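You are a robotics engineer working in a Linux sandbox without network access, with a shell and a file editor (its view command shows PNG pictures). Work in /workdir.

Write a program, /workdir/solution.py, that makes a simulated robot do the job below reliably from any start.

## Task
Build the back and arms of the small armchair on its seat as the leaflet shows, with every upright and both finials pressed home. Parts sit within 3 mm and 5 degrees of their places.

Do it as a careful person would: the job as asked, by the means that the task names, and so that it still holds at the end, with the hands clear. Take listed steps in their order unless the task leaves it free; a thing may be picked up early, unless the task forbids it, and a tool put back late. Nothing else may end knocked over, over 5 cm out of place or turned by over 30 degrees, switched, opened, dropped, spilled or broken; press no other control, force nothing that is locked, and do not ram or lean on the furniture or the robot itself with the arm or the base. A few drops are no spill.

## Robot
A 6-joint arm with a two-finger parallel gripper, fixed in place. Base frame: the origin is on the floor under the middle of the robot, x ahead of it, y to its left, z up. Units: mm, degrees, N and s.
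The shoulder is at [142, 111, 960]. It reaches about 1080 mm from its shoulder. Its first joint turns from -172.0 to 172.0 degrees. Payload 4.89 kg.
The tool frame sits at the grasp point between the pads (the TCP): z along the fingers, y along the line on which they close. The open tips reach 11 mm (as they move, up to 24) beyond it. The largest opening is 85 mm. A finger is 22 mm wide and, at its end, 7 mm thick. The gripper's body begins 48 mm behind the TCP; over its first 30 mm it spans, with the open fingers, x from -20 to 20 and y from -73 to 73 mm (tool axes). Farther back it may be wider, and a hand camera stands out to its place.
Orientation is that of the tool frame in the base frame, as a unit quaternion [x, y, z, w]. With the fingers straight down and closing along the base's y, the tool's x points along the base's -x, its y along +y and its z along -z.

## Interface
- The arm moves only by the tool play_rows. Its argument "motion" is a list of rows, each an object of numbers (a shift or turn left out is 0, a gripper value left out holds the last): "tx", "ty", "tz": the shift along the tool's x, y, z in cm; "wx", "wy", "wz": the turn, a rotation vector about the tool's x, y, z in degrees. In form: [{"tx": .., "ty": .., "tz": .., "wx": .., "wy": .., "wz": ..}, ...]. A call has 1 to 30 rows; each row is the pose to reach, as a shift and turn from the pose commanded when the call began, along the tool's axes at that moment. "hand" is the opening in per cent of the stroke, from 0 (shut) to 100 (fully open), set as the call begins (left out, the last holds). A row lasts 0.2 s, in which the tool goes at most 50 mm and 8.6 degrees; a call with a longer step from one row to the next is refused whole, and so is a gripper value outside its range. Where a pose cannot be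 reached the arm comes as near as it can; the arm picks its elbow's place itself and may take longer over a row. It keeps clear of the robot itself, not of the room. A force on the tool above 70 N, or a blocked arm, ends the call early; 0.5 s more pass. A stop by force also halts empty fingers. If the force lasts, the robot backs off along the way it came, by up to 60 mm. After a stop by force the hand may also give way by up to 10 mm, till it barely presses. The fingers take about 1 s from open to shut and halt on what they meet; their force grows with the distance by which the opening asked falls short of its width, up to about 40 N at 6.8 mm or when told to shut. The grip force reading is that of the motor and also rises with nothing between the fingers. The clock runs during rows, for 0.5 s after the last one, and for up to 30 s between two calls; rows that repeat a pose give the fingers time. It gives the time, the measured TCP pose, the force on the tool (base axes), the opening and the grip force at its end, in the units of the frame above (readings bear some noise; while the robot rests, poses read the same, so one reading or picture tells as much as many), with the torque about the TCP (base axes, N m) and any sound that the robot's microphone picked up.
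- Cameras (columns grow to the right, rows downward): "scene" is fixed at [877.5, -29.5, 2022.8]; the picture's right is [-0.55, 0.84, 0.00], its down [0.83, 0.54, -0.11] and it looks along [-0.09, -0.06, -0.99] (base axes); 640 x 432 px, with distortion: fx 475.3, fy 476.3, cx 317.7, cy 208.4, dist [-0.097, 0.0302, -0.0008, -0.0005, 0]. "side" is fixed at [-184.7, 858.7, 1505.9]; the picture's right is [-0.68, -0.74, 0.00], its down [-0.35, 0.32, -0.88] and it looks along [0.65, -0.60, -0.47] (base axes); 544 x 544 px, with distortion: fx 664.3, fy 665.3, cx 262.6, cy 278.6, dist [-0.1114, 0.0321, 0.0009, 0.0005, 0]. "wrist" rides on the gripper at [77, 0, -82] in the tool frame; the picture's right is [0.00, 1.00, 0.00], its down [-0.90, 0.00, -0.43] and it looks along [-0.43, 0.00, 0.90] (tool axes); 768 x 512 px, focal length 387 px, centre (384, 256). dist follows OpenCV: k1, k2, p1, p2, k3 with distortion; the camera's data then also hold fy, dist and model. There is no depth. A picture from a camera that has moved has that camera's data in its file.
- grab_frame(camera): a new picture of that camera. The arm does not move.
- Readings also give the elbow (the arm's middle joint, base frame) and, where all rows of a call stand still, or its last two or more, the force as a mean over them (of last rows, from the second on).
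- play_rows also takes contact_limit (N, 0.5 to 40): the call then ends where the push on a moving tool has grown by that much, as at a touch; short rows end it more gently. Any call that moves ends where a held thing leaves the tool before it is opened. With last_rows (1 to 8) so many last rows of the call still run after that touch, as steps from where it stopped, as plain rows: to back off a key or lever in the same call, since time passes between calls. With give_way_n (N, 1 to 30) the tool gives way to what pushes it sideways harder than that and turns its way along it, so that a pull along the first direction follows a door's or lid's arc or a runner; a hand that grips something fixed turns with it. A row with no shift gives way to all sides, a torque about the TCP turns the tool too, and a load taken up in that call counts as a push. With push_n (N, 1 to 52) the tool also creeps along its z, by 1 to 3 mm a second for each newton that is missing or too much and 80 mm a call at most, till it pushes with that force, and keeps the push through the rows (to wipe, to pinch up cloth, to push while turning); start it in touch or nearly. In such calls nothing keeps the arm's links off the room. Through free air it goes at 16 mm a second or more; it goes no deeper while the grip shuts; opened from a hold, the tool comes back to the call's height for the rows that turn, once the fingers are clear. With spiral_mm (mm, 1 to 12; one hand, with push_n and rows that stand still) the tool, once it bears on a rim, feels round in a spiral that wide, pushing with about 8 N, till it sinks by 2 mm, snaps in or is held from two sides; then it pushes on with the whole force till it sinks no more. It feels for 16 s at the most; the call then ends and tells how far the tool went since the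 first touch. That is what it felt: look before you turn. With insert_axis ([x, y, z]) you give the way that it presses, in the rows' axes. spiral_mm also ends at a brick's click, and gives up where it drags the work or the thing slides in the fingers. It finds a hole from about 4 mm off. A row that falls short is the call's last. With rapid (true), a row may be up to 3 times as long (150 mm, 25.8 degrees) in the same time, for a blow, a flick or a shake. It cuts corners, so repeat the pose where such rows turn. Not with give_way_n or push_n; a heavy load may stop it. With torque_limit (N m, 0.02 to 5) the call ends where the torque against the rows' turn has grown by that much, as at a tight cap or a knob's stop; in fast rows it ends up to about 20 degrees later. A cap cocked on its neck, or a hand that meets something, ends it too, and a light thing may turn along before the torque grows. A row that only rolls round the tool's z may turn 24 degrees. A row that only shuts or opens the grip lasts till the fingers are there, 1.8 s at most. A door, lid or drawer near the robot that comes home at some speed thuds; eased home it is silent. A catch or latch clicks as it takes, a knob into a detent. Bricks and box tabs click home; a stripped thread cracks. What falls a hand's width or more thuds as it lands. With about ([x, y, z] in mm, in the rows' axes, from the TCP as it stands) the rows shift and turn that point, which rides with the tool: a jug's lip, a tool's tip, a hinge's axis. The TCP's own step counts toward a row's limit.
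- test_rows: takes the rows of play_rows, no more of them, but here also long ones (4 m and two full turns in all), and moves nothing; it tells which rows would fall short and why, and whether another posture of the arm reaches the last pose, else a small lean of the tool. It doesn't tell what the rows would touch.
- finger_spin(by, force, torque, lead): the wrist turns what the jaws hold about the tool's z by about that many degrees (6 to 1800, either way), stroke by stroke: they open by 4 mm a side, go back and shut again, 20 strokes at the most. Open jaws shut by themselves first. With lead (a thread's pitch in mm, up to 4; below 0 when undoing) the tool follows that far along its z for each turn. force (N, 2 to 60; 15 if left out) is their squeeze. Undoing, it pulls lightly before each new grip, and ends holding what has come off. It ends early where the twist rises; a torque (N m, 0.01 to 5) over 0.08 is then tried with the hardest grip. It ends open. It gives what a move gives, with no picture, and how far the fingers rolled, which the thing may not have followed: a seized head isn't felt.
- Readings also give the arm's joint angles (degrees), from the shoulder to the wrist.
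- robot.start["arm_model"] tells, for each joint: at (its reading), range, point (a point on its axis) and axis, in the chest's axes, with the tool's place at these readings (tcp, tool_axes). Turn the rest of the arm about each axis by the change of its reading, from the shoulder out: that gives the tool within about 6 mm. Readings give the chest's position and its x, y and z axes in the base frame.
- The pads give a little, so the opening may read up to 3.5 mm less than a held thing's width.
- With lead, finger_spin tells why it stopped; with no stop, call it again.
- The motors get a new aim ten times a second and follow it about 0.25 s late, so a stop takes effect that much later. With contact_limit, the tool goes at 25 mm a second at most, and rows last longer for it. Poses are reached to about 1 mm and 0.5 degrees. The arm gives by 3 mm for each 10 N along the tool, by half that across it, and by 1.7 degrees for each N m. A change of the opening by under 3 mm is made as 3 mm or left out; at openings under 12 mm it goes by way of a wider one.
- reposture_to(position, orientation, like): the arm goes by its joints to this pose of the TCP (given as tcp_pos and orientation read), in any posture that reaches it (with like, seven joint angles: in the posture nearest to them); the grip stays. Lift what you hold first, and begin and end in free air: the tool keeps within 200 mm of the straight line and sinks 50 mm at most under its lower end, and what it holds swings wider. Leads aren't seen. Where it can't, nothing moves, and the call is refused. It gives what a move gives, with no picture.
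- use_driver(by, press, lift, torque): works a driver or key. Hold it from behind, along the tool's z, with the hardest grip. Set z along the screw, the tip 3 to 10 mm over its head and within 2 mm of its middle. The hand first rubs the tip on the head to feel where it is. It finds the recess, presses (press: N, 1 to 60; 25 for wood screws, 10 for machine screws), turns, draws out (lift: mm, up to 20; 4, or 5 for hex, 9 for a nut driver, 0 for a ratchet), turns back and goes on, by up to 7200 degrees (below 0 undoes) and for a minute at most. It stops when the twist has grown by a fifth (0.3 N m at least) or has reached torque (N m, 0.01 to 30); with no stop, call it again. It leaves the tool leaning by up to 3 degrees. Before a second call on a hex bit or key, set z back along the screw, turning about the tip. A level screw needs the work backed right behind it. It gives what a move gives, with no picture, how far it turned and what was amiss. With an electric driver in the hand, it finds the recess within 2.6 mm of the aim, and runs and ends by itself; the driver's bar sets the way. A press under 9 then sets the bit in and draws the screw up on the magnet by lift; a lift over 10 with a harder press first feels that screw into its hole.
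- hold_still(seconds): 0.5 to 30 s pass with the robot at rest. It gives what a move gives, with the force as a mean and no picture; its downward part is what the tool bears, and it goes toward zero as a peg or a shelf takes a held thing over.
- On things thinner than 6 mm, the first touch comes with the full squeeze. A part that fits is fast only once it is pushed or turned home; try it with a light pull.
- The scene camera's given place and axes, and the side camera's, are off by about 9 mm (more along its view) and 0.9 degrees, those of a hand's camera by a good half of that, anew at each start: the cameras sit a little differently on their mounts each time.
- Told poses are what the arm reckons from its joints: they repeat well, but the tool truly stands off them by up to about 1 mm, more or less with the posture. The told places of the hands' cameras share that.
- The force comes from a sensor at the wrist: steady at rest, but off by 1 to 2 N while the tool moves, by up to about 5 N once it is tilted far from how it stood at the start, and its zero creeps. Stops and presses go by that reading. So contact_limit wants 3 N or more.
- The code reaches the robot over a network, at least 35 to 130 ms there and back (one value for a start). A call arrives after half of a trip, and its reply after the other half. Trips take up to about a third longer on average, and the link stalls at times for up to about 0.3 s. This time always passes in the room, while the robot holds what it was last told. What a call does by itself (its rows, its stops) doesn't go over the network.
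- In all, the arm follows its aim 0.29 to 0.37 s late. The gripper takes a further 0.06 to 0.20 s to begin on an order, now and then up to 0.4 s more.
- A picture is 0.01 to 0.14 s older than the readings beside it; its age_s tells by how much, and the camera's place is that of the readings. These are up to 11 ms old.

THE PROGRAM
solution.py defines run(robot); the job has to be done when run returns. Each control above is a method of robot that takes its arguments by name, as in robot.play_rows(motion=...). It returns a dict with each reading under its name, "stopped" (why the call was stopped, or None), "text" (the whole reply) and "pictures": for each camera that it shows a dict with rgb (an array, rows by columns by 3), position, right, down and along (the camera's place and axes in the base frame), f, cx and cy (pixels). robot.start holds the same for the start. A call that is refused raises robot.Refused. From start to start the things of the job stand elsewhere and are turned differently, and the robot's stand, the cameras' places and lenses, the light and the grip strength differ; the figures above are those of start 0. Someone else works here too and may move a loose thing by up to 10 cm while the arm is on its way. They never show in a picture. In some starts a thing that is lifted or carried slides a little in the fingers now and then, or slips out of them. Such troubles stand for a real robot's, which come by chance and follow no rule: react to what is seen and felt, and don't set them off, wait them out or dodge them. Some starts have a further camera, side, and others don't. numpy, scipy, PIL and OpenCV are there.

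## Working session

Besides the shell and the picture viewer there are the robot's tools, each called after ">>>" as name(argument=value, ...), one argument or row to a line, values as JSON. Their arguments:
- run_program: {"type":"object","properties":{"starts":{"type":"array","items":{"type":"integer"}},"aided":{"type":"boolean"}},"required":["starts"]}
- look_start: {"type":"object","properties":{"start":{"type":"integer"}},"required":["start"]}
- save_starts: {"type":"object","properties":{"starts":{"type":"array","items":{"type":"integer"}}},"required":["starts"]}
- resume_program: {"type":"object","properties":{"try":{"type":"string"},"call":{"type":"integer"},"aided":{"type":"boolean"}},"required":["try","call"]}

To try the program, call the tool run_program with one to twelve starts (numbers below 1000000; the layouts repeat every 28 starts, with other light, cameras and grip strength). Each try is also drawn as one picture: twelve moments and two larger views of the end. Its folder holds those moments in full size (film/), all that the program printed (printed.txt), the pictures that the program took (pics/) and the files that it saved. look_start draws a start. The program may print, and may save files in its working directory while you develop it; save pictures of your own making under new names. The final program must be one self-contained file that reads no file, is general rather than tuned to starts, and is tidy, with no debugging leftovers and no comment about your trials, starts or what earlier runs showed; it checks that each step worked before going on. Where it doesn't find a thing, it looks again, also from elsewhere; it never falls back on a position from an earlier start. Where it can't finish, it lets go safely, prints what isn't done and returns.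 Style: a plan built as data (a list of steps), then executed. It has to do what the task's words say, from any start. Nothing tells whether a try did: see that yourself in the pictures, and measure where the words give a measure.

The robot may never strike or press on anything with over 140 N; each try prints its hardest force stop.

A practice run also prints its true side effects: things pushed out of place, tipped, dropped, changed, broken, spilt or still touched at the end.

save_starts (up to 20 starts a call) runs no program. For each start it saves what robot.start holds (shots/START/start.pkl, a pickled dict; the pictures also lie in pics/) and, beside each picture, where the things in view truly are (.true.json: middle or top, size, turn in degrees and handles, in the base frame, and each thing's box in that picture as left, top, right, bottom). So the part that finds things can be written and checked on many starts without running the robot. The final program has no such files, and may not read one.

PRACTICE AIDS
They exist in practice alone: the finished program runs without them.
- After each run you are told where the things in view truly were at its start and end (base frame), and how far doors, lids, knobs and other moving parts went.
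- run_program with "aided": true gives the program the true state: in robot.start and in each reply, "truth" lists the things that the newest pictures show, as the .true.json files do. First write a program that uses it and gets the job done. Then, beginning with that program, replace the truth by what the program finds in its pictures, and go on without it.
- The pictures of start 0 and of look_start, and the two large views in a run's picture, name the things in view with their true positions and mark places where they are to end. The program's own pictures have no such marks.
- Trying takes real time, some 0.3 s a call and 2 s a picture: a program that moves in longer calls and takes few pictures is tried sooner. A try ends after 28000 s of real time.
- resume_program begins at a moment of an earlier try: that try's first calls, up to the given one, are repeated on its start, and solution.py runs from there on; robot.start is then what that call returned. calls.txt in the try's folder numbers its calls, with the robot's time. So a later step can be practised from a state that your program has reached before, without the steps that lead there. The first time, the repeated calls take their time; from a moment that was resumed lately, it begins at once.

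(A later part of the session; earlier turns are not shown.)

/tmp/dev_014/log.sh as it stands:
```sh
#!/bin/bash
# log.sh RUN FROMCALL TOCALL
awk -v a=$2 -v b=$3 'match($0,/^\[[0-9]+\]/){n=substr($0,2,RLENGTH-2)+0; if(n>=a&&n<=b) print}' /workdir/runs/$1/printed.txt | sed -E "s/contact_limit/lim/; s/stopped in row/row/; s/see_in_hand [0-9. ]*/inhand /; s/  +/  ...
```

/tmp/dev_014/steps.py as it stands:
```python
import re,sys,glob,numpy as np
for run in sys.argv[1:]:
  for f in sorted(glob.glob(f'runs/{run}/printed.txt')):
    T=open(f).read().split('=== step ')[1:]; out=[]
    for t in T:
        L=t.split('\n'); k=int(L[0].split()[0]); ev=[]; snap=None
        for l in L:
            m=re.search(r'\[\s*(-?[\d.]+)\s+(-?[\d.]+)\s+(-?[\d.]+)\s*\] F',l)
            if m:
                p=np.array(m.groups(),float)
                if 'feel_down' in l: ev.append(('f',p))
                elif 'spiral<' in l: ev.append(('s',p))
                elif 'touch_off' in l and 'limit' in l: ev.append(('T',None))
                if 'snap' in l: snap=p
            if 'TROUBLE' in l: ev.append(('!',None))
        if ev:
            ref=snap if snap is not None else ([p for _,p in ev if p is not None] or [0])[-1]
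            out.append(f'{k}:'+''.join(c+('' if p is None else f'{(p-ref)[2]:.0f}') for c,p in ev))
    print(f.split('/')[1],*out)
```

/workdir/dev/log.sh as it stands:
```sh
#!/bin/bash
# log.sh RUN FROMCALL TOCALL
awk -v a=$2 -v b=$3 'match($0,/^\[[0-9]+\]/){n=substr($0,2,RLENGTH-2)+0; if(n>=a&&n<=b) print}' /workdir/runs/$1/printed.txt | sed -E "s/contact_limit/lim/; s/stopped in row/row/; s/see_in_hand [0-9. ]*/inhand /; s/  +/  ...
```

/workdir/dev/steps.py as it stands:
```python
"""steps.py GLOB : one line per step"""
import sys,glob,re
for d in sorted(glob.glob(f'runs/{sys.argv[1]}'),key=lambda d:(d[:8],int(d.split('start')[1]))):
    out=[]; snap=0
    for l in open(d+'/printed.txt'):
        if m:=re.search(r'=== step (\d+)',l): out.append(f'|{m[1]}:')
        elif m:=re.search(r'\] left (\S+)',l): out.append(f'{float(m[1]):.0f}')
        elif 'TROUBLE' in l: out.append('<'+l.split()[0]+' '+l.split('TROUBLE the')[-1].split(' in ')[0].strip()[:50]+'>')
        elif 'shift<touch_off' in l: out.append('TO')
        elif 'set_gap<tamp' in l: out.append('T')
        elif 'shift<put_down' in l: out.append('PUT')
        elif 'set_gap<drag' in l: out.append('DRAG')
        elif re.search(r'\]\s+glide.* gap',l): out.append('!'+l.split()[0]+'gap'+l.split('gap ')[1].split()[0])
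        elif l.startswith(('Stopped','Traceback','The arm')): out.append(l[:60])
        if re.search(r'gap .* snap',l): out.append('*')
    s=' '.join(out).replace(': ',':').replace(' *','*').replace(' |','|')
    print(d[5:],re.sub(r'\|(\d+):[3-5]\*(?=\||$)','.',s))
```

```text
[493]    shift<relax<press  [ 839.7  168.3 1033.5] F [-0.1 -3.8  5.9] M0.26 gap 26.8 41.6   
[494]    shift<relax<press  [ 839.7  168.2 1033.5] F [ 1.8 -1.9  1.3] M0.28 gap 26.8 41.8   
[495]    set_gap<let_go<press_in {'hand': 44.7} [ 839.7  168.3 1033.6] F [ 1.5 -1.7  0.4] M0.31 gap 38.4 0.1   
                                                                                                                                                                                                                                                                                                                                                                                                                                                                                                                                                                                                                                                                                                                                                                                                                                                                                                                                                                                                                                                                                                                                                                                                                                                                                                                                                                                                                                                                                                                                                                                                                                                                                                                                                                                                                                                                                            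                                                                                                                                                                                                                                                                                        .
calls 497 real 1061 cpu 35

start 14: the program ran to its end; ended at 1386 s after 571 calls; force stops 0; side effects: none; picture: runs/017_start14/film.png
truly, at the start (base frame, mm): chair arm middle [745.0, -457.0, 749.0], turned -92.0 degrees; chair arm middle [802.0, -543.0, 749.0], turned -84.0 degrees; curved crest rail middle [797.0, 378.0, 761.0], turned 180.0 degrees; back post middle [906.0, 158.0, 883.0], turned -123.0 degrees; back post middle [876.0, 111.0, 883.0], turned -123.0 degrees; long spindle middle [859.0, 188.0, 863.0], turned -123.0 degrees; long spindle middle [829.0, 141.0, 863.0], turned -123.0 degrees; long spindle middle [812.0, 218.0, 863.0], turned -123.0 degrees; long spindle middle [782.0, 171.0, 863.0], turned -123.0 degrees; long spindle middle [750.0, 225.0, 863.0], turned -123.0 degrees; arm stump middle [767.0, -320.0, 814.0], turned -84.0 degrees; arm stump middle [773.0, -375.0, 814.0], turned -84.0 degrees; short spindle middle [711.0, -326.0, 814.0], turned -84.0 degrees; short spindle middle [718.0, -381.0, 814.0], turned -84.0 degrees; ball finial middle [656.0, -332.0, 791.0], turned -84.0 degrees; ball finial middle [662.0, -388.0, 791.0], turned -84.0 degrees
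truly, at the end (base frame, mm): chair arm middle [710.0, -221.0, 876.0], turned -90.0 degrees; chair arm middle [709.0, 19.0, 876.0], turned -90.0 degrees; curved crest rail middle [806.0, -100.0, 983.0], turned -90.0 degrees; back post middle [798.0, 20.0, 882.0], turned -178.0 degrees; back post middle [799.0, -220.0, 882.0], turned -145.0 degrees; long spindle middle [814.0, -24.0, 861.0], turned 153.0 degrees; long spindle middle [822.0, -62.0, 861.0], turned 150.0 degrees; long spindle middle [814.0, -176.0, 861.0], turned -143.0 degrees; long spindle middle [822.0, -138.0, 861.0], turned -70.0 degrees; long spindle middle [825.0, -100.0, 861.0], turned -148.0 degrees; arm stump middle [633.0, -221.0, 812.0], turned -81.0 degrees; arm stump middle [632.0, 19.0, 812.0], turned -53.0 degrees; short spindle middle [716.0, -221.0, 812.0], turned -75.0 degrees; short spindle middle [715.0, 19.0, 812.0], turned -50.0 degrees; ball finial middle [799.0, -220.0, 1020.0], turned -67.0 degrees; ball finial middle [798.0, 20.0, 1020.0], turned -48.0 degrees
<relax<press  [ 791.9   18.9 1032.3] F [-1.1 -0.2  6. ] M0.14 gap 26.5 23.5   
[567]    shift<relax<press  [ 791.9   18.9 1032.3] F [-2.  -0.7  2.5] M0.16 gap 26.5 24.0   
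[568]    shift<relax<press  [ 791.9   18.8 1032.3] F [0.8 0.1 0.5] M0.18 gap 26.5 23.6   
[569]    set_gap<let_go<press_in {'hand': 44.7} [ 791.9   18.8 1032.3] F [0.9 0.2 0.3] M0.16 gap 37.9 0.0   
                                                                                                                                                                                                                                                                                                                                                                                                                                                                                                                                                                                                                                                                                                                                                                                                                                                                                                                                                                                                                                                                                                                                                                                                                                                                                                                                                                                                                                                                                                                                                                                                                                                                                                                                                                                                                                                                                                                                                                                                                                                                                                                                                                                    .
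calls 571 real 1167 cpu 47

start 17: the program ran to its end; ended at 1398 s after 554 calls; force stops 0; side effects: none; picture: runs/017_start17/film.png
truly, at the start (base frame, mm): chair arm middle [709.0, -456.0, 749.0], turned -90.0 degrees; chair arm middle [790.0, -599.0, 749.0], turned -84.0 degrees; curved crest rail middle [848.0, 401.0, 761.0], turned 47.0 degrees; back post middle [902.0, 196.0, 883.0], turned -88.0 degrees; back post middle [905.0, 141.0, 883.0], turned -88.0 degrees; long spindle middle [846.0, 194.0, 863.0], turned -88.0 degrees; long spindle middle [849.0, 138.0, 863.0], turned -88.0 degrees; long spindle middle [791.0, 192.0, 863.0], turned -88.0 degrees; long spindle middle [793.0, 136.0, 863.0], turned -88.0 degrees; long spindle middle [736.0, 162.0, 863.0], turned -88.0 degrees; arm stump middle [853.0, -326.0, 814.0], turned -88.0 degrees; arm stump middle [855.0, -382.0, 814.0], turned -88.0 degrees; short spindle middle [797.0, -328.0, 814.0], turned -88.0 degrees; short spindle middle [799.0, -384.0, 814.0], turned -88.0 degrees; ball finial middle [741.0, -330.0, 791.0], turned -88.0 degrees; ball finial middle [743.0, -386.0, 791.0], turned -88.0 degrees
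truly, at the end (base frame, mm): chair arm middle [760.0, -220.0, 876.0], turned -90.0 degrees; chair arm middle [759.0, 20.0, 876.0], turned -90.0 degrees; curved crest rail middle [856.0, -100.0, 983.0], turned -90.0 degrees; back post middle [848.0, 20.0, 882.0], turned -145.0 degrees; back post middle [848.0, -220.0, 882.0], turned -64.0 degrees; long spindle middle [864.0, -24.0, 861.0], turned -169.0 degrees; long spindle middle [864.0, -176.0, 861.0], turned -95.0 degrees; long spindle middle [872.0, -62.0, 861.0], turned -112.0 degrees; long spindle middle [872.0, -138.0, 861.0], turned -33.0 degrees; long spindle middle [875.0, -100.0, 861.0], turned -108.0 degrees; arm stump middle [682.0, -220.0, 812.0], turned -86.0 degrees; arm stump middle [682.0, 20.0, 812.0], turned -61.0 degrees; short spindle middle [765.0, -220.0, 812.0], turned -82.0 degrees; short spindle middle [765.0, 20.0, 812.0], turned -59.0 degrees; ball finial middle [848.0, -220.0, 1020.0], turned -77.0 degrees; ball finial middle [848.0, 20.0, 1020.0], turned -57.0 degrees
in  [ 841.3   19.8 1033. ] F [-0.5  1.5 13.8] M0.25 gap 26.9 38.7  snap 
[549]    shift<relax<press  [ 841.3   19.8 1033. ] F [-0.4  1.2  5.1] M0.16 gap 26.9 39.2   
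[550]    shift<relax<press  [ 841.2   19.7 1033.1] F [-0.5  0.9  2. ] M0.14 gap 26.9 38.9   
[551]    set_gap<let_go<press_in {'hand': 44.7} [ 842.2   20.4 1033.1] F [-0.7  1.3 -0.3] M0.18 gap 38.4 0.1   
                                                                                                                                                                                                                                                                                                                                                                                                                                                                                                                                                                                                                                                                                                                                                                                                                                                                                                                                                                                                                                                                                                                                                                                                                                                                                                                                                                                                                                                                                                                                                                                                                                                                                                                                                                                                                                                                                                                                                                                                                                                                                                                                                                                    .
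calls 554 real 1219 cpu 43

start 18: the program ran to its end; ended at 1253 s after 511 calls; force stops 0; side effects: none; picture: runs/017_start18/film.png
truly, at the start (base frame, mm): chair arm middle [785.0, -386.0, 749.0], turned -90.0 degrees; chair arm middle [747.0, -522.0, 749.0], turned 98.0 degrees; curved crest rail middle [693.0, 465.0, 761.0], turned 157.0 degrees; back post middle [773.0, 287.0, 883.0], turned -86.0 degrees; back post middle [777.0, 231.0, 883.0], turned -86.0 degrees; long spindle middle [717.0, 283.0, 863.0], turned -86.0 degrees; long spindle middle [721.0, 227.0, 863.0], turned -86.0 degrees; long spindle middle [661.0, 279.0, 863.0], turned -86.0 degrees; long spindle middle [665.0, 223.0, 863.0], turned -86.0 degrees; long spindle middle [607.0, 247.0, 863.0], turned -86.0 degrees; arm stump middle [733.0, -229.0, 814.0], turned -89.0 degrees; arm stump middle [734.0, -285.0, 814.0], turned -89.0 degrees; short spindle middle [677.0, -229.0, 814.0], turned -89.0 degrees; short spindle middle [678.0, -285.0, 814.0], turned -89.0 degrees; ball finial middle [621.0, -230.0, 791.0], turned -89.0 degrees; ball finial middle [622.0, -286.0, 791.0], turned -89.0 degrees
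truly, at the end (base frame, mm): chair arm middle [710.0, -120.0, 876.0], turned -90.0 degrees; chair arm middle [709.0, 120.0, 876.0], turned -90.0 degrees; curved crest rail middle [806.0, 0.0, 983.0], turned -90.0 degrees; back post middle [798.0, 120.0, 882.0], turned -148.0 degrees; back post middle [799.0, -120.0, 882.0], turned -108.0 degrees; long spindle middle [814.0, 76.0, 861.0], turned -113.0 degrees; long spindle middle [814.0, -76.0, 861.0], turned -100.0 degrees; long spindle middle [822.0, 38.0, 861.0], turned -113.0 degrees; long spindle middle [822.0, -38.0, 861.0], turned -34.0 degrees; long spindle middle [825.0, 0.0, 861.0], turned -111.0 degrees; arm stump middle [633.0, -120.0, 812.0], turned -83.0 degrees; arm stump middle [632.0, 120.0, 812.0], turned -60.0 degrees; short spindle middle [716.0, -120.0, 812.0], turned -79.0 degrees; short spindle middle [715.0, 120.0, 813.0], turned -58.0 degrees; ball finial middle [799.0, -120.0, 1020.0], turned -79.0 degrees; ball finial middle [798.0, 120.0, 1020.0], turned -54.0 degrees
in  [ 790.3  118.7 1032.5] F [-1.3  2.1 17.4] M0.16 gap 26.8 43.9  snap 
[507]    shift<relax<press  [ 790.4  118.8 1032.5] F [-0.8  1.7  8.2] M0.18 gap 26.8 43.8   
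[508]    shift<relax<press  [ 790.5  118.8 1032.6] F [-0.6  1.6  2.8] M0.20 gap 26.8 43.7   
[509]    set_gap<let_go<press_in {'hand': 44.7} [ 790.5  118.8 1032.6] F [-0.8  1.6  2.1] M0.23 gap 38.4 0.0   
                                                                                                                                                                                                                                                                                                                                                                                                                                                                                                                                                                                                                                                                                                                                                                                                                                                                                                                                                                                                                                                                                                                                                                                                                                                                                                                                                                                                                                                                                                                                                                                                                                                                                                                                                                                                                                                                                                                                                                                                                                                                                                                                                                                    .
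calls 511 real 1083 cpu 38

start 19: the program ran to its end; ended at 1306 s after 520 calls; force stops 0; side effects: none; picture: runs/017_start19/film.png
truly, at the start (base frame, mm): chair arm middle [816.0, -372.0, 749.0], turned -92.0 degrees; chair arm middle [930.0, -464.0, 749.0], turned -91.0 degrees; curved crest rail middle [808.0, 427.0, 761.0], turned -170.0 degrees; back post middle [884.0, 295.0, 883.0], turned -88.0 degrees; back post middle [886.0, 239.0, 883.0], turned -88.0 degrees; long spindle middle [828.0, 294.0, 863.0], turned -88.0 degrees; long spindle middle [830.0, 238.0, 863.0], turned -88.0 degrees; long spindle middle [772.0, 292.0, 863.0], turned -88.0 degrees; long spindle middle [774.0, 236.0, 863.0], turned -88.0 degrees; long spindle middle [717.0, 262.0, 863.0], turned -88.0 degrees; arm stump middle [800.0, -245.0, 814.0], turned -96.0 degrees; arm stump middle [794.0, -301.0, 814.0], turned -96.0 degrees; short spindle middle [745.0, -239.0, 814.0], turned -96.0 degrees; short spindle middle [739.0, -295.0, 814.0], turned -96.0 degrees; ball finial middle [689.0, -234.0, 791.0], turned -96.0 degrees; ball finial middle [683.0, -289.0, 791.0], turned -96.0 degrees
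truly, at the end (base frame, mm): chair arm middle [903.0, -93.0, 810.0], turned 122.0 degrees; chair arm middle [849.0, 62.0, 887.0], turned -121.0 degrees; curved crest rail middle [651.0, 10.0, 790.0], turned -65.0 degrees; back post middle [925.0, 17.0, 902.0], turned -175.0 degrees; back post middle [784.0, -177.0, 924.0], turned -106.0 degrees; long spindle middle [918.0, -32.0, 886.0], turned 165.0 degrees; long spindle middle [841.0, -164.0, 896.0], turned -76.0 degrees; long spindle middle [904.0, -67.0, 889.0], turned -150.0 degrees; long spindle middle [867.0, -134.0, 894.0], turned -69.0 degrees; long spindle middle [886.0, -105.0, 892.0], turned -142.0 degrees; arm stump middle [661.0, -115.0, 833.0], turned -120.0 degrees; arm stump middle [786.0, 93.0, 816.0], turned -94.0 degrees; short spindle middle [735.0, -155.0, 841.0], turned -119.0 degrees; short spindle middle [857.0, 51.0, 825.0], turned -96.0 degrees; ball finial middle [688.0, -236.0, 791.0], turned -96.0 degrees; ball finial middle [682.0, -292.0, 791.0], turned -96.0 degrees
  176.    -0.     0. ] 0.90 
[518] fit#60 thread crest rail moved [-1.7 -0.3  0.   0.   0.  -0. ] share 0.18 yaw 0.1 true-fit [-203.4    9.5 -193.4] yaw -65.0 tilt 82
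[518] TROUBLE the crest rail doesn't show in its place in thread<carry_out<_carry2<run
Stopped, as the crest rail doesn't show in its place. Not done: put on crest rail, press on finial, press on finial.
                                                                                                                                                                                                                                                                                                                                                                                                                                                                                                                                                                                                                                                                                                                                                                                                                                                                                                                                                                                                                                                                                                                                                                                                                                                                                                                                                                                                                                                                                                                                                                                                                                                                                                                                                                                                                                                                                                                                                                                                                                                                                                                                                                                    .
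calls 520 real 1146 cpu 43
```

```bash
cd /workdir; python dev/steps.py '017_*'; grep -n "=== step 15" runs/017_start0/printed.txt runs/017_start19/printed.txt
```

```text
017_start0 |0:|1:...|5:11*|6:11*|7:![198]gap23.4 5*...|11:10*|12:10*|13:0|14:DRAG DRAG -0|15:PUT PUT <[463] crest rail isn't where it was> 44 44 43 43 43 44 44 ![512]gap21.3 <[512] hand was stopped> ![516]gap21.3 PUT PUT 10 9 7 6 5 6 8 6 7 5 4 <[593] crest rail doesn't show> <[603] crest rail doesn't show> <[609] crest rail doesn't show> <[615] crest rail doesn't show> Stopped, as the crest rail doesn't show in its place. Not do
017_start4 |0:|1:![31]gap40.0 <[31] hand was stopped> PUT PUT..|4:12*|5:11*|6:11*.|8:11*|9:11*..|12:![386]gap18.0 11*|13:-0|14:4|15:1|16:0 T*|17:-1*
017_start6 |0:|1:PUT PUT.|3:10*|4:10*|5:11*.|7:10*|8:11*.|10:11*|11:10*|12:11*|13:-0|14:1|15:0|16:![479]gap25.9 12 12 12 2*|17:1*
017_start7 |0:|1:|2:12*|3:11*|4:13 5*|5:18 10*.|7:11*...|11:11*.|13:1|14:![401]gap5.7 <[401] hand was stopped> <[411] fingers missed the chair arm> -0|15:PUT PUT 7 7 2|16:0*|17:1*
017_start8 |0:|1:..|4:13 13 15 16 14 14 11*.|6:11*|7:![219]gap9.9 ![221]gap11.2 <[221] hand fell short of its goal> <[224] hand fell short of its goal> PUT PUT PUT PUT 12 T*|8:11*|9:10*|10:![388]gap13.6 11*|11:10*|12:11*|13:2|14:0|15:<[532] crest rail has slid> PUT ![551]gap32.3 <[551] hand was stopped> <[574] crest rail has slid> PUT PUT -0|16:0*|17:0*
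017_start12 |0:|1:.|3:11*|4:11*..|7:10*|8:10*...|12:10*|13:-0|14:-0|15:-0|16:1*|17:1*
017_start13 |0:|1:..|4:11*.|6:11*|7:11*|8:11*|9:10*|10:11*.|12:10*|13:0|14:1|15:0|16:1*|17:1*
017_start14 |0:|1:.|3:10*|4:12*|5:10*|6:12*|7:13 11*|8:12*|9:11*|10:10*|11:11*|12:11*|13:0|14:<[426] chair arm has slid> PUT <[447] fingers missed the chair arm> 0|15:0|16:1*|17:1*
017_start16 |0:|1:PUT PUT|2:11*|3:11*...|7:10*|8:11*|9:13*|10:11*.|12:11*|13:0|14:DRAG 34 37 38 34 33 34 35 1|15:54 0|16:1*|17:0*
017_start17 |0:|1:|2:11*|3:13 11*|4:11*.|6:11*|7:11*|8:11*.|10:10*.|12:11*|13:34 34 36 2|14:1|15:<[446] crest rail has slid> PUT PUT 0|16:1*|17:1*
017_start18 |0:|1:.|3:14 14 11*|4:11*|5:11*.|7:13*|8:11*|9:10*.|11:13 10*|12:11*|13:1|14:1|15:-0|16:1*|17:1*
017_start19 |0:|1:.|3:10*.|5:12*|6:11*|7:11*|8:11*.|10:11*.|12:10*|13:0|14:36 38 39 19 1|15:46 46 ![455]gap21.8 <[455] hand was stopped> ![459]gap24.3 ![460]gap21.1 PUT PUT ![483]gap20.8 -6 <[494] crest rail doesn't show> <[500] crest rail doesn't show> <[506] crest rail doesn't show> <[512] crest rail doesn't show> <[518] crest rail doesn't show> Stopped, as the crest rail doesn't show in its place. Not do
runs/017_start0/printed.txt:256:[433] === step 15 put on crest rail t=1051
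runs/017_start19/printed.txt:259:[427] === step 15 put on crest rail t=1034
```

View /workdir/runs/017_start0/film.png

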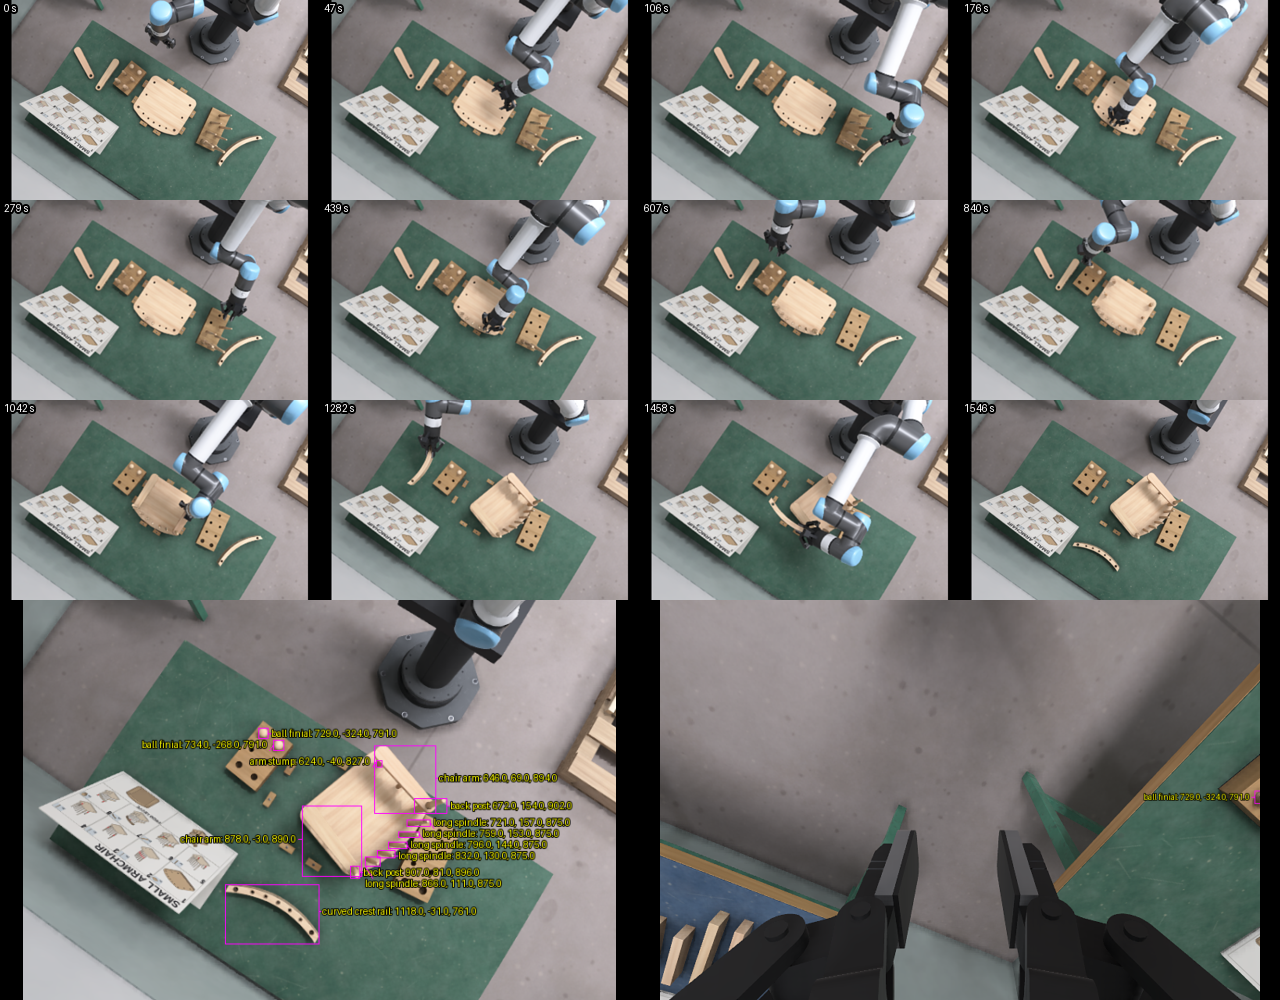

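```bash
cd /workdir; dev/log.sh 017_start0 433 520; echo; dev/log.sh 017_start19 427 463
```

```text
[433] fit#49 thread chair arm moved [-0.3 -0.2 0. 0. 0. 0.] share 0.96 yaw -0.0 true-fit [0.8 0.8 -0.8] yaw -90.0 tilt 0
[433] === step 15 put on crest rail t=1051
[435] fit#50 locate 1.00 0.04 crest rail moved [-0.1 -0.2 0. 0. 0. -0.] share 1.00 yaw -116.0 true-fit [-0.4 2.1 -0.8] yaw 154.0 tilt 0
[436] set_gap<take<move_aside hand: 37.6 [744.7 379.5 992.3] F [-0.7 0.8 0.5] M0.16 gap 32.5 0.1 
[439] fit#51 confirm crest rail moved [-0.4 0.7 0. 0. 0. -0.] share 1.00 yaw -116.0 true-fit [-1.3 2. -0.8] yaw 154.0 tilt 0
[442] set_gap<take<move_aside hand: 0.0 [781.7 408.9 776.4] F [-1.1 -0.2 -0.8] M0.15 gap 20.6 40.0 
[443] shift<take<move_aside lim: 7 [781.1 408.6 820.9] F [-0.5 0.5 -2.6] M0.09 gap 20.6 40.3 
[450] shift<put_down<move_aside lim: 5 [807. 452.1 781.4] F [-1.2 -0.1 -2.3] M0.22 gap 20.6 39.7 
[451] shift<put_down<move_aside lim: 5 [807.1 451.9 776.5] F [-0.4 0.2 -0.3] M0.08 gap 20.6 39.9 row 7: touch 
[452] set_gap<let_go<put_down hand: 37.6 [807.1 451.9 776.5] F [-0.6 0.2 -0.7] M0.11 gap 32.5 0.0 
[455] fit#52 locate 1.00 0.03 crest rail moved [0.3 -1.3 0. 0. 0. -0.1] share 1.00 yaw 60.6 true-fit [-0.5 1. -0.8] yaw -29.0 tilt 0
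[456] set_gap<take<fetch hand: 37.6 [738. 359.3 993.2] F [-0.8 1.4 0.] M0.22 gap 32.5 0.0 
[463] fit#53 confirm crest rail moved [0. 0. 0. 0. 0. -0.] share 0.00 yaw 60.6 true-fit [35.5 -54. -0.8] yaw -30.0 tilt 0
[463] TROUBLE the crest rail isnt where it was in confirm<take<fetch
[466] find tall rack [764. 252. 740. 6. -0. 0.] 0.97 
[466] find short rack [776.2 -311.9 740. 174. -0. 0.] 0.97 
[466] find crest rail [822.2 377.5 740. 60. -0. 0.] 0.58 true-fit [8.8 -2.4 0.] yaw -30.0 tilt 0
[468] fit#54 locate 1.00 0.04 crest rail moved [1.3 -9.6 0.8 0. 0. 0.4] share 1.00 yaw 60.4 true-fit [-0.1 1.3 -0.8] yaw -30.0 tilt 0
[469] set_gap<take<fetch hand: 37.6 [762. 311.1 991.7] F [-0.7 1.1 0.6] M0.18 gap 32.5 0.0 
[476] fit#55 confirm crest rail moved [-0. -0.1 0. 0. 0. 0.] share 1.00 yaw 60.4 true-fit [-0.2 1.4 -0.8] yaw -30.0 tilt 0
[479] set_gap<take<fetch hand: 0.0 [801.9 416.6 777.] F [-2.4 -4.5 1.1] M0.49 gap 20.6 39.1 
[480] shift<take<fetch lim: 7 [802.5 416.5 821.6] F [-2.6 -4.3 -1.3] M0.52 gap 20.6 39.2 
[486] fit#56 inhand crest rail moved [-0.4 1.7 -1.2 2.8 0.6 -0.6] share 0.75 yaw -0.7 true-fit [0.1 1.3 0.4] yaw -92.0 tilt 0
[486] fit#57 see_joint back post moved [-0.1 0.6 0. 0. 0. -0.] share 0.22 yaw -0.1 true-fit [2.3 2. -0.3] yaw -108.0 tilt 1
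[486] joint [-0. 0.]
[490] shift<feel_down<_feel2 lim: 5 [920.5 -5. 1046.7] F [-3.2 -5.4 -1.3] M0.68 gap 20.6 40.0 
[491] shift<feel_down<_feel2 lim: 5 [919.9 -4.7 1041.9] F [-3.6 -4.9 0.1] M0.54 gap 20.6 39.8 row 6: touch 
[491] left 44.5
[492] shift<enter [920.9 -4.5 1045.9] F [-3.9 -4.9 -2.6] M0.58 gap 20.6 39.5 
[493] shift<enter [922.2 -5. 1045.8] F [-5.1 -5.2 -1.9] M0.61 gap 20.6 39.3 
[494] shift<feel_down<_feel2 lim: 5 [922. -4.8 1042.1] F [-4.1 -4.8 0.] M0.56 gap 20.6 40.3 row 6: touch 
[494] left 44.3
[495] shift<enter [922.5 -5.1 1045.3] F [-4.7 -4.5 -6.9] M0.50 gap 20.6 39.8 
[496] shift<enter [921.7 -1.9 1045.8] F [-3.2 -5.1 -4.3] M0.49 gap 20.6 39.7 
[497] shift<feel_down<_feel2 lim: 5 [921.6 -1.9 1045.9] F [-3.1 -5.2 -3.6] M0.52 gap 20.6 39.8 
[498] shift<feel_down<_feel2 lim: 5 [920.9 -1.9 1041.] F [-3.2 -4.3 -0.9] M0.56 gap 20.6 40.1 row 7: touch 
[498] left 42.8
[499] shift<enter [921.3 -2.1 1043.6] F [-3.5 -3.5 -8.5] M0.42 gap 20.6 39.9 
[500] shift<enter [919.3 -1.8 1044.4] F [-4.2 -4.7 -6.7] M0.55 gap 20.6 39.6 
[501] shift<feel_down<_feel2 lim: 5 [919.1 -2.3 1041.1] F [-3.8 -5.2 -0.6] M0.74 gap 20.6 40.4 row 6: touch 
[501] left 42.8
[502] shift<enter [919. -1.8 1044.1] F [-3.7 -4.8 -7.7] M0.54 gap 20.6 39.7 
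[503] shift<enter [918.1 -4. 1044.4] F [-4.2 -4.3 -4.7] M0.62 gap 20.6 40.0 
[504] shift<feel_down<_feel2 lim: 5 [917.3 -4.4 1041.6] F [-3.3 -4.7 0.2] M0.81 gap 20.6 40.1 row 6: touch 
[504] left 43.3
[505] shift<enter [918.1 -4.8 1044.5] F [-4.1 -3.8 -7.6] M0.51 gap 20.6 39.9 
[506] shift<enter [919.2 -5.8 1045.1] F [-3.8 -4.2 -6.6] M0.55 gap 20.6 39.6 
[507] shift<feel_down<_feel2 lim: 5 [918.9 -6.1 1042.1] F [-3.3 -4.8 -0.8] M0.66 gap 20.6 40.1 row 6: touch 
[507] left 43.9
[508] shift<enter [919.3 -6.2 1045.] F [-4.3 -4. -7.4] M0.52 gap 20.6 39.8 
[509] shift<enter [921.2 -6.5 1045.8] F [-4.5 -4.1 -5.5] M0.62 gap 20.6 39.6 
[510] shift<feel_down<_feel2 lim: 5 [920.5 -6.4 1042.4] F [-3.5 -4.3 -0.7] M0.56 gap 20.6 39.3 row 6: touch 
[510] left 44.2
[511] shift<enter [921.5 -5.9 1072.7] F [-4.3 -5.1 -10.8] M0.54 gap 20.6 39.4 
[512] glide<settle<enter lim: 8 [887.9 -53.9 1075.3] F [-0.6 -1. -7.] M0.86 gap 21.3 39.7 row 10: touch 
[512] TROUBLE the hand was row 10: the force on the tool changed by as much as was asked; the commanded pose now lies on the rows line, as far along as the tool got in gl
[513] set_gap<free_hand hand: 0.0 [888. -54.4 1075.3] F [-0.8 -1.5 -7.2] M0.80 gap 21.3 39.5 
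[514] shift<set_back<free_hand [888.3 -55.3 1092.4] F [-2.2 -3.2 -8.4] M0.69 gap 20.6 39.4 
[516] glide<travel<put_down [607.8 -38.7 1093.2] F [-3.4 -4.6 -2.4] M0.51 gap 21.3 39.9 

[427] fit#47 thread chair arm moved [-1.7 0.6 0. 0. 0. -0.5] share 0.80 yaw -0.4 true-fit [0.4 -0.9 -0.4] yaw -90.0 tilt 0
[427] === step 15 put on crest rail t=1034
[429] fit#48 locate 0.96 0.12 crest rail moved [0.1 -0.1 0. 0. 0. 0.] share 0.96 yaw -80.3 true-fit [-0. 0.1 -0.4] yaw -170.0 tilt 0
[430] set_gap<take<fetch hand: 37.6 [782.8 359.1 994.1] F [1.1 -0.1 -0.3] M0.09 gap 32.3 0.1 
[432] fit#49 confirm crest rail moved [-0.2 0.1 0. 0. 0. 0.] share 1.00 yaw -80.3 true-fit [-0.1 -0.1 -0.4] yaw -170.0 tilt 0
[437] set_gap<take<fetch hand: 0.0 [810.8 408.7 775.] F [0.9 0.6 0.5] M0.07 gap 20.8 32.4 
[438] shift<take<fetch lim: 7 [810.7 408.6 820.] F [1. 0.2 -1.4] M0.11 gap 20.8 32.7 
[444] fit#50 inhand crest rail moved [0.5 -0.3 0. -0.3 0. 0.2] share 0.97 yaw 0.3 true-fit [0.1 0.3 -0.1] yaw -90.0 tilt 0
[444] fit#51 see_joint back post moved [2.3 0.4 0. 0. 0. 0.] share 0.96 yaw 0.1 true-fit [-1.7 -1.2 0.1] yaw -68.0 tilt 1
[444] joint [2.3 0.4]
[448] shift<feel_down<_feel2 lim: 5 [875.8 1. 1045.5] F [1.3 -0.1 0.7] M0.26 gap 20.8 32.5 
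[449] shift<feel_down<_feel2 lim: 5 [875.7 0.8 1042.6] F [1.6 0.4 0.4] M0.19 gap 20.8 33.0 row 6: touch 
[449] left 45.8
[450] shift<enter [876.6 1. 1046.2] F [0.9 0.1 -4.6] M0.13 gap 20.8 32.8 
[451] shift<enter [877.9 1.1 1046.3] F [0.7 0. -3.3] M0.13 gap 20.8 32.9 
[452] shift<feel_down<_feel2 lim: 5 [877.9 1. 1045.8] F [0.9 0.3 -1.3] M0.22 gap 20.8 32.7 
[453] shift<feel_down<_feel2 lim: 5 [877.5 0.9 1043.1] F [0.8 0.1 1.1] M0.18 gap 20.8 32.3 row 5: touch 
[453] left 46.3
[454] shift<enter [878.5 -0. 1072.3] F [0.1 -1.8 -9.3] M0.11 gap 20.8 33.0 
[455] glide<settle<enter lim: 8 [843.4 -38.7 1076.3] F [4. 1.3 -5.5] M0.28 gap 21.8 32.7 row 9: touch 
[455] TROUBLE the hand was row 9: the force on the tool changed by as much as was asked; the commanded pose now lies on the rows line, as far along as the tool got in gli
[456] set_gap<free_hand hand: 0.0 [843.9 -37.9 1076.8] F [3.9 1.3 -5.3] M0.40 gap 21.8 32.7 
[457] shift<set_back<free_hand [843.6 -38.2 1092.1] F [3.2 0.6 -8.2] M0.41 gap 21.1 33.5 
[459] glide<travel<put_down [785.8 -34.2 1096.3] F [10.7 2.2 0.1] M0.59 gap 24.3 32.2 
[460] glide<travel<put_down [592.9 -309.9 871.2] F [0.9 0.7 -1.2] M0.21 gap 21.1 32.6 
```

```bash
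cd /workdir; cat dev/multi.py dev/show.py dev/x_post.py; python dev/multi.py 017_start0:56 017_start19:50 017_start19:49 017_start19:51; for s in 12 13 18 4 6; do n=$(grep "=== step 15" runs/017_start$s/printed.txt | sed -E 's/\[([0-9]+)\].*/\1/'); dev/log.sh 017_start$s $n $((n+26)) | grep -E "inhand|see_joint|feel_down|relax"; echo; done
```

```text
"""multi.py [cX0,Y0,X1,Y1,ZOOM] RUN:i RUN:i ..."""
import sys; a=sys.argv[1:]; __name__='x'; exec(open('dev/show.py').read())
crop,zoom=None,1
if a[0].startswith('c'): *crop,zoom=map(int,a[0][1:].split(',')); a=a[1:]
sheet([tile(load(x.split(':')[0]+'/')[int(x.split(':')[1])],crop,zoom) for x in a],3 if not crop else max(1,1800//((crop[2]-crop[0])*zoom)))
"""show.py RUN i j k ... : overlays of logged fits"""
import pickle,sys
exec(open('dev/p1_geometry.py').read()+open('dev/p2_vision.py').read()+open('dev/p3_motion.py').read())
SH={s.name:s for s in (LONG_SPINDLE,BACK_POST,SHORT_SPINDLE,ARM_STUMP,FINIAL,CHAIR_ARM,CREST_RAIL,TALL_RACK,SHORT_RACK,SEAT)}
def load(run):
    import glob
    return pickle.load(open(glob.glob(f'runs/{run}*log.pkl')[0],'rb'))
def view_of(e):
    v=View.__new__(View); v.told=e['told']; v.pose=e['cam']; v.focus=e['f']; v.centre=e['c']; v.size=e['size']; v.distortion=np.zeros(5)
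    v.rgb=cv2.imdecode(e['jpg'],1)[...,::-1].astype(np.float32); return v
def tile(e,crop=None,zoom=1,poses=None):
    v=view_of(e); img=v.rgb.astype(np.uint8)
    x0,y0,x1,y1=crop or (84,0,684,400)
    img=cv2.resize(img[y0:y1,x0:x1],None,fx=zoom,fy=zoom,interpolation=cv2.INTER_CUBIC)
    for pose,c in poses or ((e['pose'],(0,0,255)),(e['out'],(255,0,0))):
        pts,_=SH[e['shape']].silhouette(moved(inverse(pose),v.eye))
        for p in (v.project(moved(pose,pts))-[x0,y0]+0.5)*zoom-0.5:
            if abs(p).max()<5000: cv2.circle(img,tuple(np.round(p*16).astype(int)),12,c,-1,cv2.LINE_AA,4)
    return img
def sheet(tiles,n=3,name='pics/show.png'):
    tiles=list(tiles); n=min(n,len(tiles))
    while len(tiles)%n: tiles.append(tiles[0]*0)
    cv2.imwrite(name,np.vstack([np.hstack(tiles[k:k+n]) for k in range(0,len(tiles),n)])[...,::-1])
if __name__=='__main__':
    L=load(sys.argv[1]); a=sys.argv[2:]; crop=None; zoom=1
    if a[0].startswith('c'): *crop,zoom=map(int,a[0][1:].split(',')); a=a[1:]
    sheet([tile(L[int(i)],crop,zoom) for i in a],3 if not crop else max(1,1800//((crop[2]-crop[0])*zoom)))

def _tops(s, tag):
    seat = s.chair.place
    pins = [p for p in s.chair.load if p.shape in (BACK_POST, LONG_SPINDLE)]
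    views = [s.look_at(moved(seat, [(10, y, 230)]), bearing(seat[:3, 3]) + t, 45, 220) for y, t in ((60, 40), (60, -30))]
    for p in sorted(pins, key=lambda p: p.pose[1, 3]):
        pose = p.place
        for _ in range(3):
            for v in views:
                pose, share = _fit(v, p.shape, pose, [0, 0, 0, 1, 1, 0], 5, above=150)
        print(tag, p.shape.name, p.pose[1, 3], (moved(inverse(p.place) @ pose, [0, 0, p.shape.height]))[:2], round(share, 2), _true(p.shape.name, moved(p.place, _mid(p.shape))))

def _exp(s, step):
    _tops(s, "before")
    hand, seat = s.hand, s.chair.place
    hand.set_gap(0)
    top = moved(seat, (-30, 120, POST_TOP - 12))
    tool = tips_at(top, coordinates(seat)[3], 10, 0)
    s.travel(raised(tool, 60)); hand.glide(tool)
    way = seat[:3, 0]
    hand.shift(30 * way, 1, 3)
    for k in range(8):
        hand.shift(1.2 * way, 1)
    hand.shift(-20 * way, 3); hand.shift(60 * UP, 8)
    _tops(s, "after")

object.__setattr__(PLAN[15], "action", _exp)
[424] fit#50 inhand crest rail moved [0.3 0.3 0. -0.2 0. -0.3] share 0.87 yaw -0.4 true-fit [0.3 1.3 -1.4] yaw -90.0 tilt 0
[424] fit#51 see_joint back post moved [3.6 -0.1 0. 0. 0. -0.] share 1.00 yaw -0.2 true-fit [-1.1 1.5 -0.7] yaw -148.0 tilt 1
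[428] shift<feel_down<_feel2 lim: 5 [876. -101.8 1048.2] F [-0.5 0.5 -1.] M0.07 gap 20.8 34.2 
[429] shift<feel_down<_feel2 lim: 5 [876. -101.5 1007.5] F [-1.3 0.2 -1.4] M0.04 gap 20.8 33.3 

[431] fit#50 inhand crest rail moved [0.2 -0.1 -0. -0. -0. 0.1] share 0.97 yaw 0.1 true-fit [-0.7 0.6 -1.3] yaw -90.0 tilt 0
[431] fit#51 see_joint back post moved [2.2 0.6 0. 0. 0. 0.] share 1.00 yaw 0.2 true-fit [-1.3 -1.3 -0.3] yaw -67.0 tilt 1
[433] shift<feel_down<_feel2 lim: 5 [875.5 51.6 1045.6] F [-0.5 -0.8 -1.8] M0.13 gap 20.7 41.8 
[434] shift<feel_down<_feel2 lim: 5 [875.4 51.5 1005.3] F [-0.1 -1.3 -1.9] M0.16 gap 20.7 41.7 
[435] shift<feel_down<_feel2 lim: 5 [875.6 51.1 998.] F [0.1 -0.5 0.4] M0.02 gap 20.7 42.0 row 9: touch 

[444] fit#52 inhand crest rail moved [0.5 0.2 0. 0.1 0.1 -0.1] share 0.88 yaw 0.3 true-fit [-0.4 -0.5 0.3] yaw -90.0 tilt 0
[444] fit#53 see_joint back post moved [3.2 0.3 0. 0. 0. -0.] share 1.00 yaw 0.0 true-fit [-1.4 -0.3 0.5] yaw -148.0 tilt 1
[448] shift<feel_down<_feel2 lim: 5 [826. -0.7 1045.3] F [-0.2 1. -0.5] M0.17 gap 20.8 43.4 
[449] shift<feel_down<_feel2 lim: 5 [825.2 -0.8 1006.] F [-1.4 1.2 1.1] M0.11 gap 20.8 43.8 
[450] shift<feel_down<_feel2 lim: 5 [825.6 -0.7 997.] F [-0.2 0.9 1.4] M0.06 gap 20.8 43.7 row 9: touch 

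[470] fit#57 inhand crest rail moved [0.3 0.1 -0. 0.4 -0. -0.] share 0.89 yaw -0.3 true-fit [-0.2 0.1 -0.3] yaw -90.0 tilt 0
[470] fit#58 see_joint back post moved [-2. -0.8 0. 0. 0. 0.] share 0.91 yaw 0.0 true-fit [1.9 0.7 0.3] yaw -147.0 tilt 1
[474] shift<feel_down<_feel2 lim: 5 [871.3 -50. 1044.5] F [-1.3 -0.7 -0.8] M0.23 gap 20.8 25.9 
[475] shift<feel_down<_feel2 lim: 5 [871.7 -50.1 1004.3] F [-1.1 0.1 -1.1] M0.13 gap 20.8 25.9 
[476] shift<feel_down<_feel2 lim: 5 [871.7 -50. 997.5] F [-0.9 0.2 0.7] M0.17 gap 20.8 25.8 row 8: touch 

[458] fit#51 inhand crest rail moved [0.4 -0.3 0. -0.8 0. -0.1] share 0.83 yaw 0.1 true-fit [-0.9 0.5 -0.3] yaw -90.0 tilt 1
[458] fit#52 see_joint back post moved [3.4 -1.1 0. 0. 0. 0.] share 1.00 yaw -0.0 true-fit [-1.5 1.1 0.6] yaw -138.0 tilt 1
[460] shift<feel_down<_feel2 lim: 5 [827.2 -103.2 1044.8] F [-0.7 0.4 0.6] M0.04 gap 20.8 31.3 
[461] shift<feel_down<_feel2 lim: 5 [826.7 -103. 1005.4] F [-2.4 0.5 -0.4] M0.20 gap 20.8 31.7 
[462] shift<feel_down<_feel2 lim: 5 [826.2 -102.9 996.9] F [-1.2 1.4 0.6] M0.25 gap 20.8 31.9 row 9: touch 
```

View /workdir/pics/show.png

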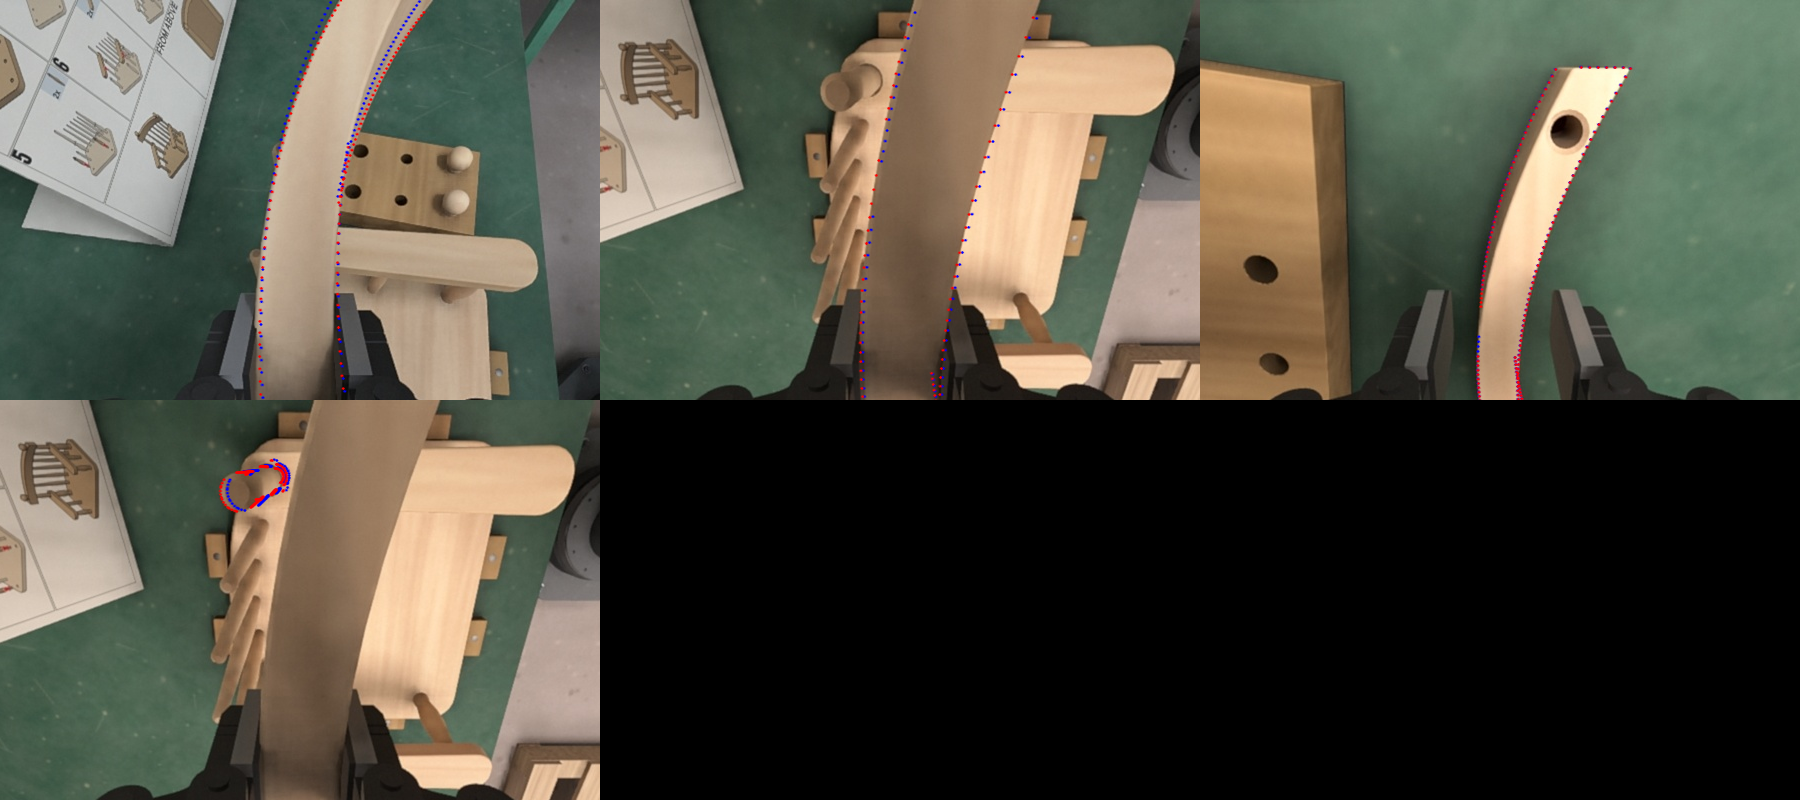

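```bash
cd /workdir; dev/log.sh 017_start4 22 36 200; echo; dev/log.sh 017_start7 390 413 200; echo;  dev/log.sh 017_start8 214 228 260;
```

```text
[22] fit#2 locate 0.99 0.63 chair arm moved [1.2 -1.7 0.2 0. 0. -0.3] share 0.99 yaw -36.3 true-fit [2. -0.7 -0.2] yaw -126.0 tilt 0
[24] fit#3 locate 0.99 0.45 chair arm moved [0.6 -0.7 0.2 0. 0. 0.3] share 0.99 yaw 0.3 true-fit [1.4 0.2 -0.2] yaw -90.0 tilt 0
[26] fit#4 locate 1.00 0.12 crest rail moved [-0.5 -2.5 0.2 0. 0. 1.3] share 1.00 yaw -176.7 true-fit [1.6 0.3 -0.2] yaw 93.0 tilt 0
[27] set_gap<take<move_aside hand: 47.1 [905.4 59.3 993.3] F [-1. -0.3 0.4] M0.15 gap 40.0 0.1 
[30] fit#5 confirm crest rail moved [-0.6 0.6 0. 0. 0. -0.] share 0.91 yaw -176.7 true-fit [1. 0.8 -0.2] yaw 93.0 tilt 0
[31] glide<settle<take lim: 8 [973.5 -14. 791.9] F [-0.9 1.6 -1.9] M0.17 gap 40.0 0.1 row 10: touch 
[31] TROUBLE the hand was row 10: the force on the tool changed by as much as was asked; the commanded pose now lies on the rows line, as far along as the tool got in glide<settle<take<move_aside
[32] set_gap<free_hand hand: 58.8 [973.6 -14.2 792.2] F [-1. 1.8 -2.] M0.19 gap 50.0 0.1 
[36] find tall rack [756. 196. 740. -2. -0. 0.] 0.84 
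[36] find short rack [867.8 -312.1 740. -2. -0. 0.] 0.93 
[36] find chair arm [860.6 -608.7 740. -36. -0. 0.] 0.92 true-fit [2.2 -2.4 0.] yaw -126.0 tilt 0
[36] find chair arm [905.7 -432. 740. 0. -0. 0.] 0.90 true-fit [2. -1. 0.] yaw -90.0 tilt 0
[36] find crest rail [1004. 8.2 740. 180. -0. 0.] 0.84 true-fit [3. -0.2 0.] yaw 91.0 tilt 0

[390] fit#44 thread chair arm moved [0.1 -1.2 0. 0. 0. -0.2] share 0.94 yaw -0.4 true-fit [1. -0.3 -0.3] yaw -90.0 tilt 0
[390] === step 14 put on chair arm t=950
[392] fit#45 locate 0.96 0.63 chair arm moved [0.1 -0.1 0. 0. 0. 0.] share 0.96 yaw 4.1 true-fit [0.7 -0.2 -0.3] yaw -86.0 tilt 0
[393] set_gap<take<fetch hand: 60.0 [743.9 -434.8 981.3] F [-0.5 0.1 -1.2] M0.15 gap 51.2 0.0 
[395] fit#46 confirm chair arm moved [-0.7 -0.3 0. 0. 0. -0.] share 0.91 yaw 4.1 true-fit [1.4 0.1 -0.3] yaw -86.0 tilt 0
[399] set_gap<take<fetch hand: 0.0 [753.7 -501.4 764.4] F [-0.2 0. -0.1] M0.09 gap 39.3 44.1 
[400] shift<take<fetch lim: 7 [753.5 -501.6 809.2] F [-0. 0.2 -1.5] M0.05 gap 39.3 43.2 
[401] glide<travel<enter [753.6 -501.7 831.] F [-0.3 0.1 -0.5] M0.06 gap 5.7 1.7 row 4: the held thing left the tool; the commanded pose is now the measured one 
[401] TROUBLE the hand was row 4: the held thing left the tool; the commanded pose is now the measured one in glide<travel<enter
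[402] set_gap<free_hand hand: 0.0 [753.6 -501.7 830.9] F [-0.1 0.1 -0.7] M0.06 gap 0.0 34.9 
[404] find tall rack [792. 200. 740. -2. -0. 0.] 0.93 
[404] find short rack [859.8 -308.1 740. -4. -0. 0.] 0.97 
[404] find crest rail [903. 360. 740. -86. -0. 0.] 0.80 true-fit [12.5 -4. 0.] yaw -176.0 tilt 0
[404] find chair arm [872.3 -492.4 740. 10. -0. 0.] 0.90 true-fit [0. -0.2 0.] yaw -81.0 tilt 0
[406] fit#47 locate 0.96 0.62 chair arm moved [-1. -2.1 0.3 0. 0. -1.3] share 0.96 yaw 8.7 true-fit [0.9 0.1 -0.3] yaw -81.0 tilt 0
[407] set_gap<take<fetch hand: 60.0 [718.5 -465.6 978.3] F [-1.6 -0.4 -0.9] M0.27 gap 51.2 0.1 
[409] fit#48 confirm chair arm moved [-0.3 -0.2 0. 0. 0. -0.] share 0.93 yaw 8.7 true-fit [1.2 0.3 -0.3] yaw -81.0 tilt 0
[411] set_gap<take<fetch hand: 0.0 [747.6 -513.9 764.7] F [-0.1 0.1 0.1] M0.04 gap 0.0 34.8 
[411] TROUBLE the fingers missed the chair arm in take<fetch<carry_out
[412] set_gap<free_hand hand: 11.8 [747.6 -513.9 764.7] F [-0.1 0.1 0.1] M0.04 gap 10.1 0.1 

[215] set_gap<take<fetch hand: 0.0 [755.7 137.6 870.9] F [-0.4 -1.5 -0.8] M0.23 gap 23.5 43.8 
[216] shift<take<fetch lim: 7 [755.7 137.9 915.4] F [-0.1 -1.7 -1.7] M0.22 gap 23.5 43.8 
[219] glide<travel<enter [719.8 -216.5 951.6] F [-0. -1.6 -0.6] M0.18 gap 9.9 39.2 
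[221] glide<travel<enter [777. -234.9 927.2] F [6. -2.4 44.4] M1.14 gap 11.2 38.4 
[221] TROUBLE the hand fell short of its goal in glide<travel<enter
[222] set_gap<free_hand hand: 0.0 [776.8 -235. 925.8] F [5.6 -2.1 41.7] M1.12 gap 11.2 38.9 
[223] shift<set_back<free_hand [776.5 -235.2 925.5] F [5.1 -2.1 38.1] M0.97 gap 11.2 38.3 
[224] TROUBLE the hand fell short of its goal in glide<travel<put_down<set_back
[225] set_gap<free_hand hand: 0.0 [775.7 -235. 1051.3] F [0.1 -1.8 -0.9] M0.18 gap 11.2 38.8 
[226] shift<set_back<free_hand [775.6 -235.2 1052.3] F [0.1 -1.6 -0.8] M0.17 gap 11.2 38.4 
```

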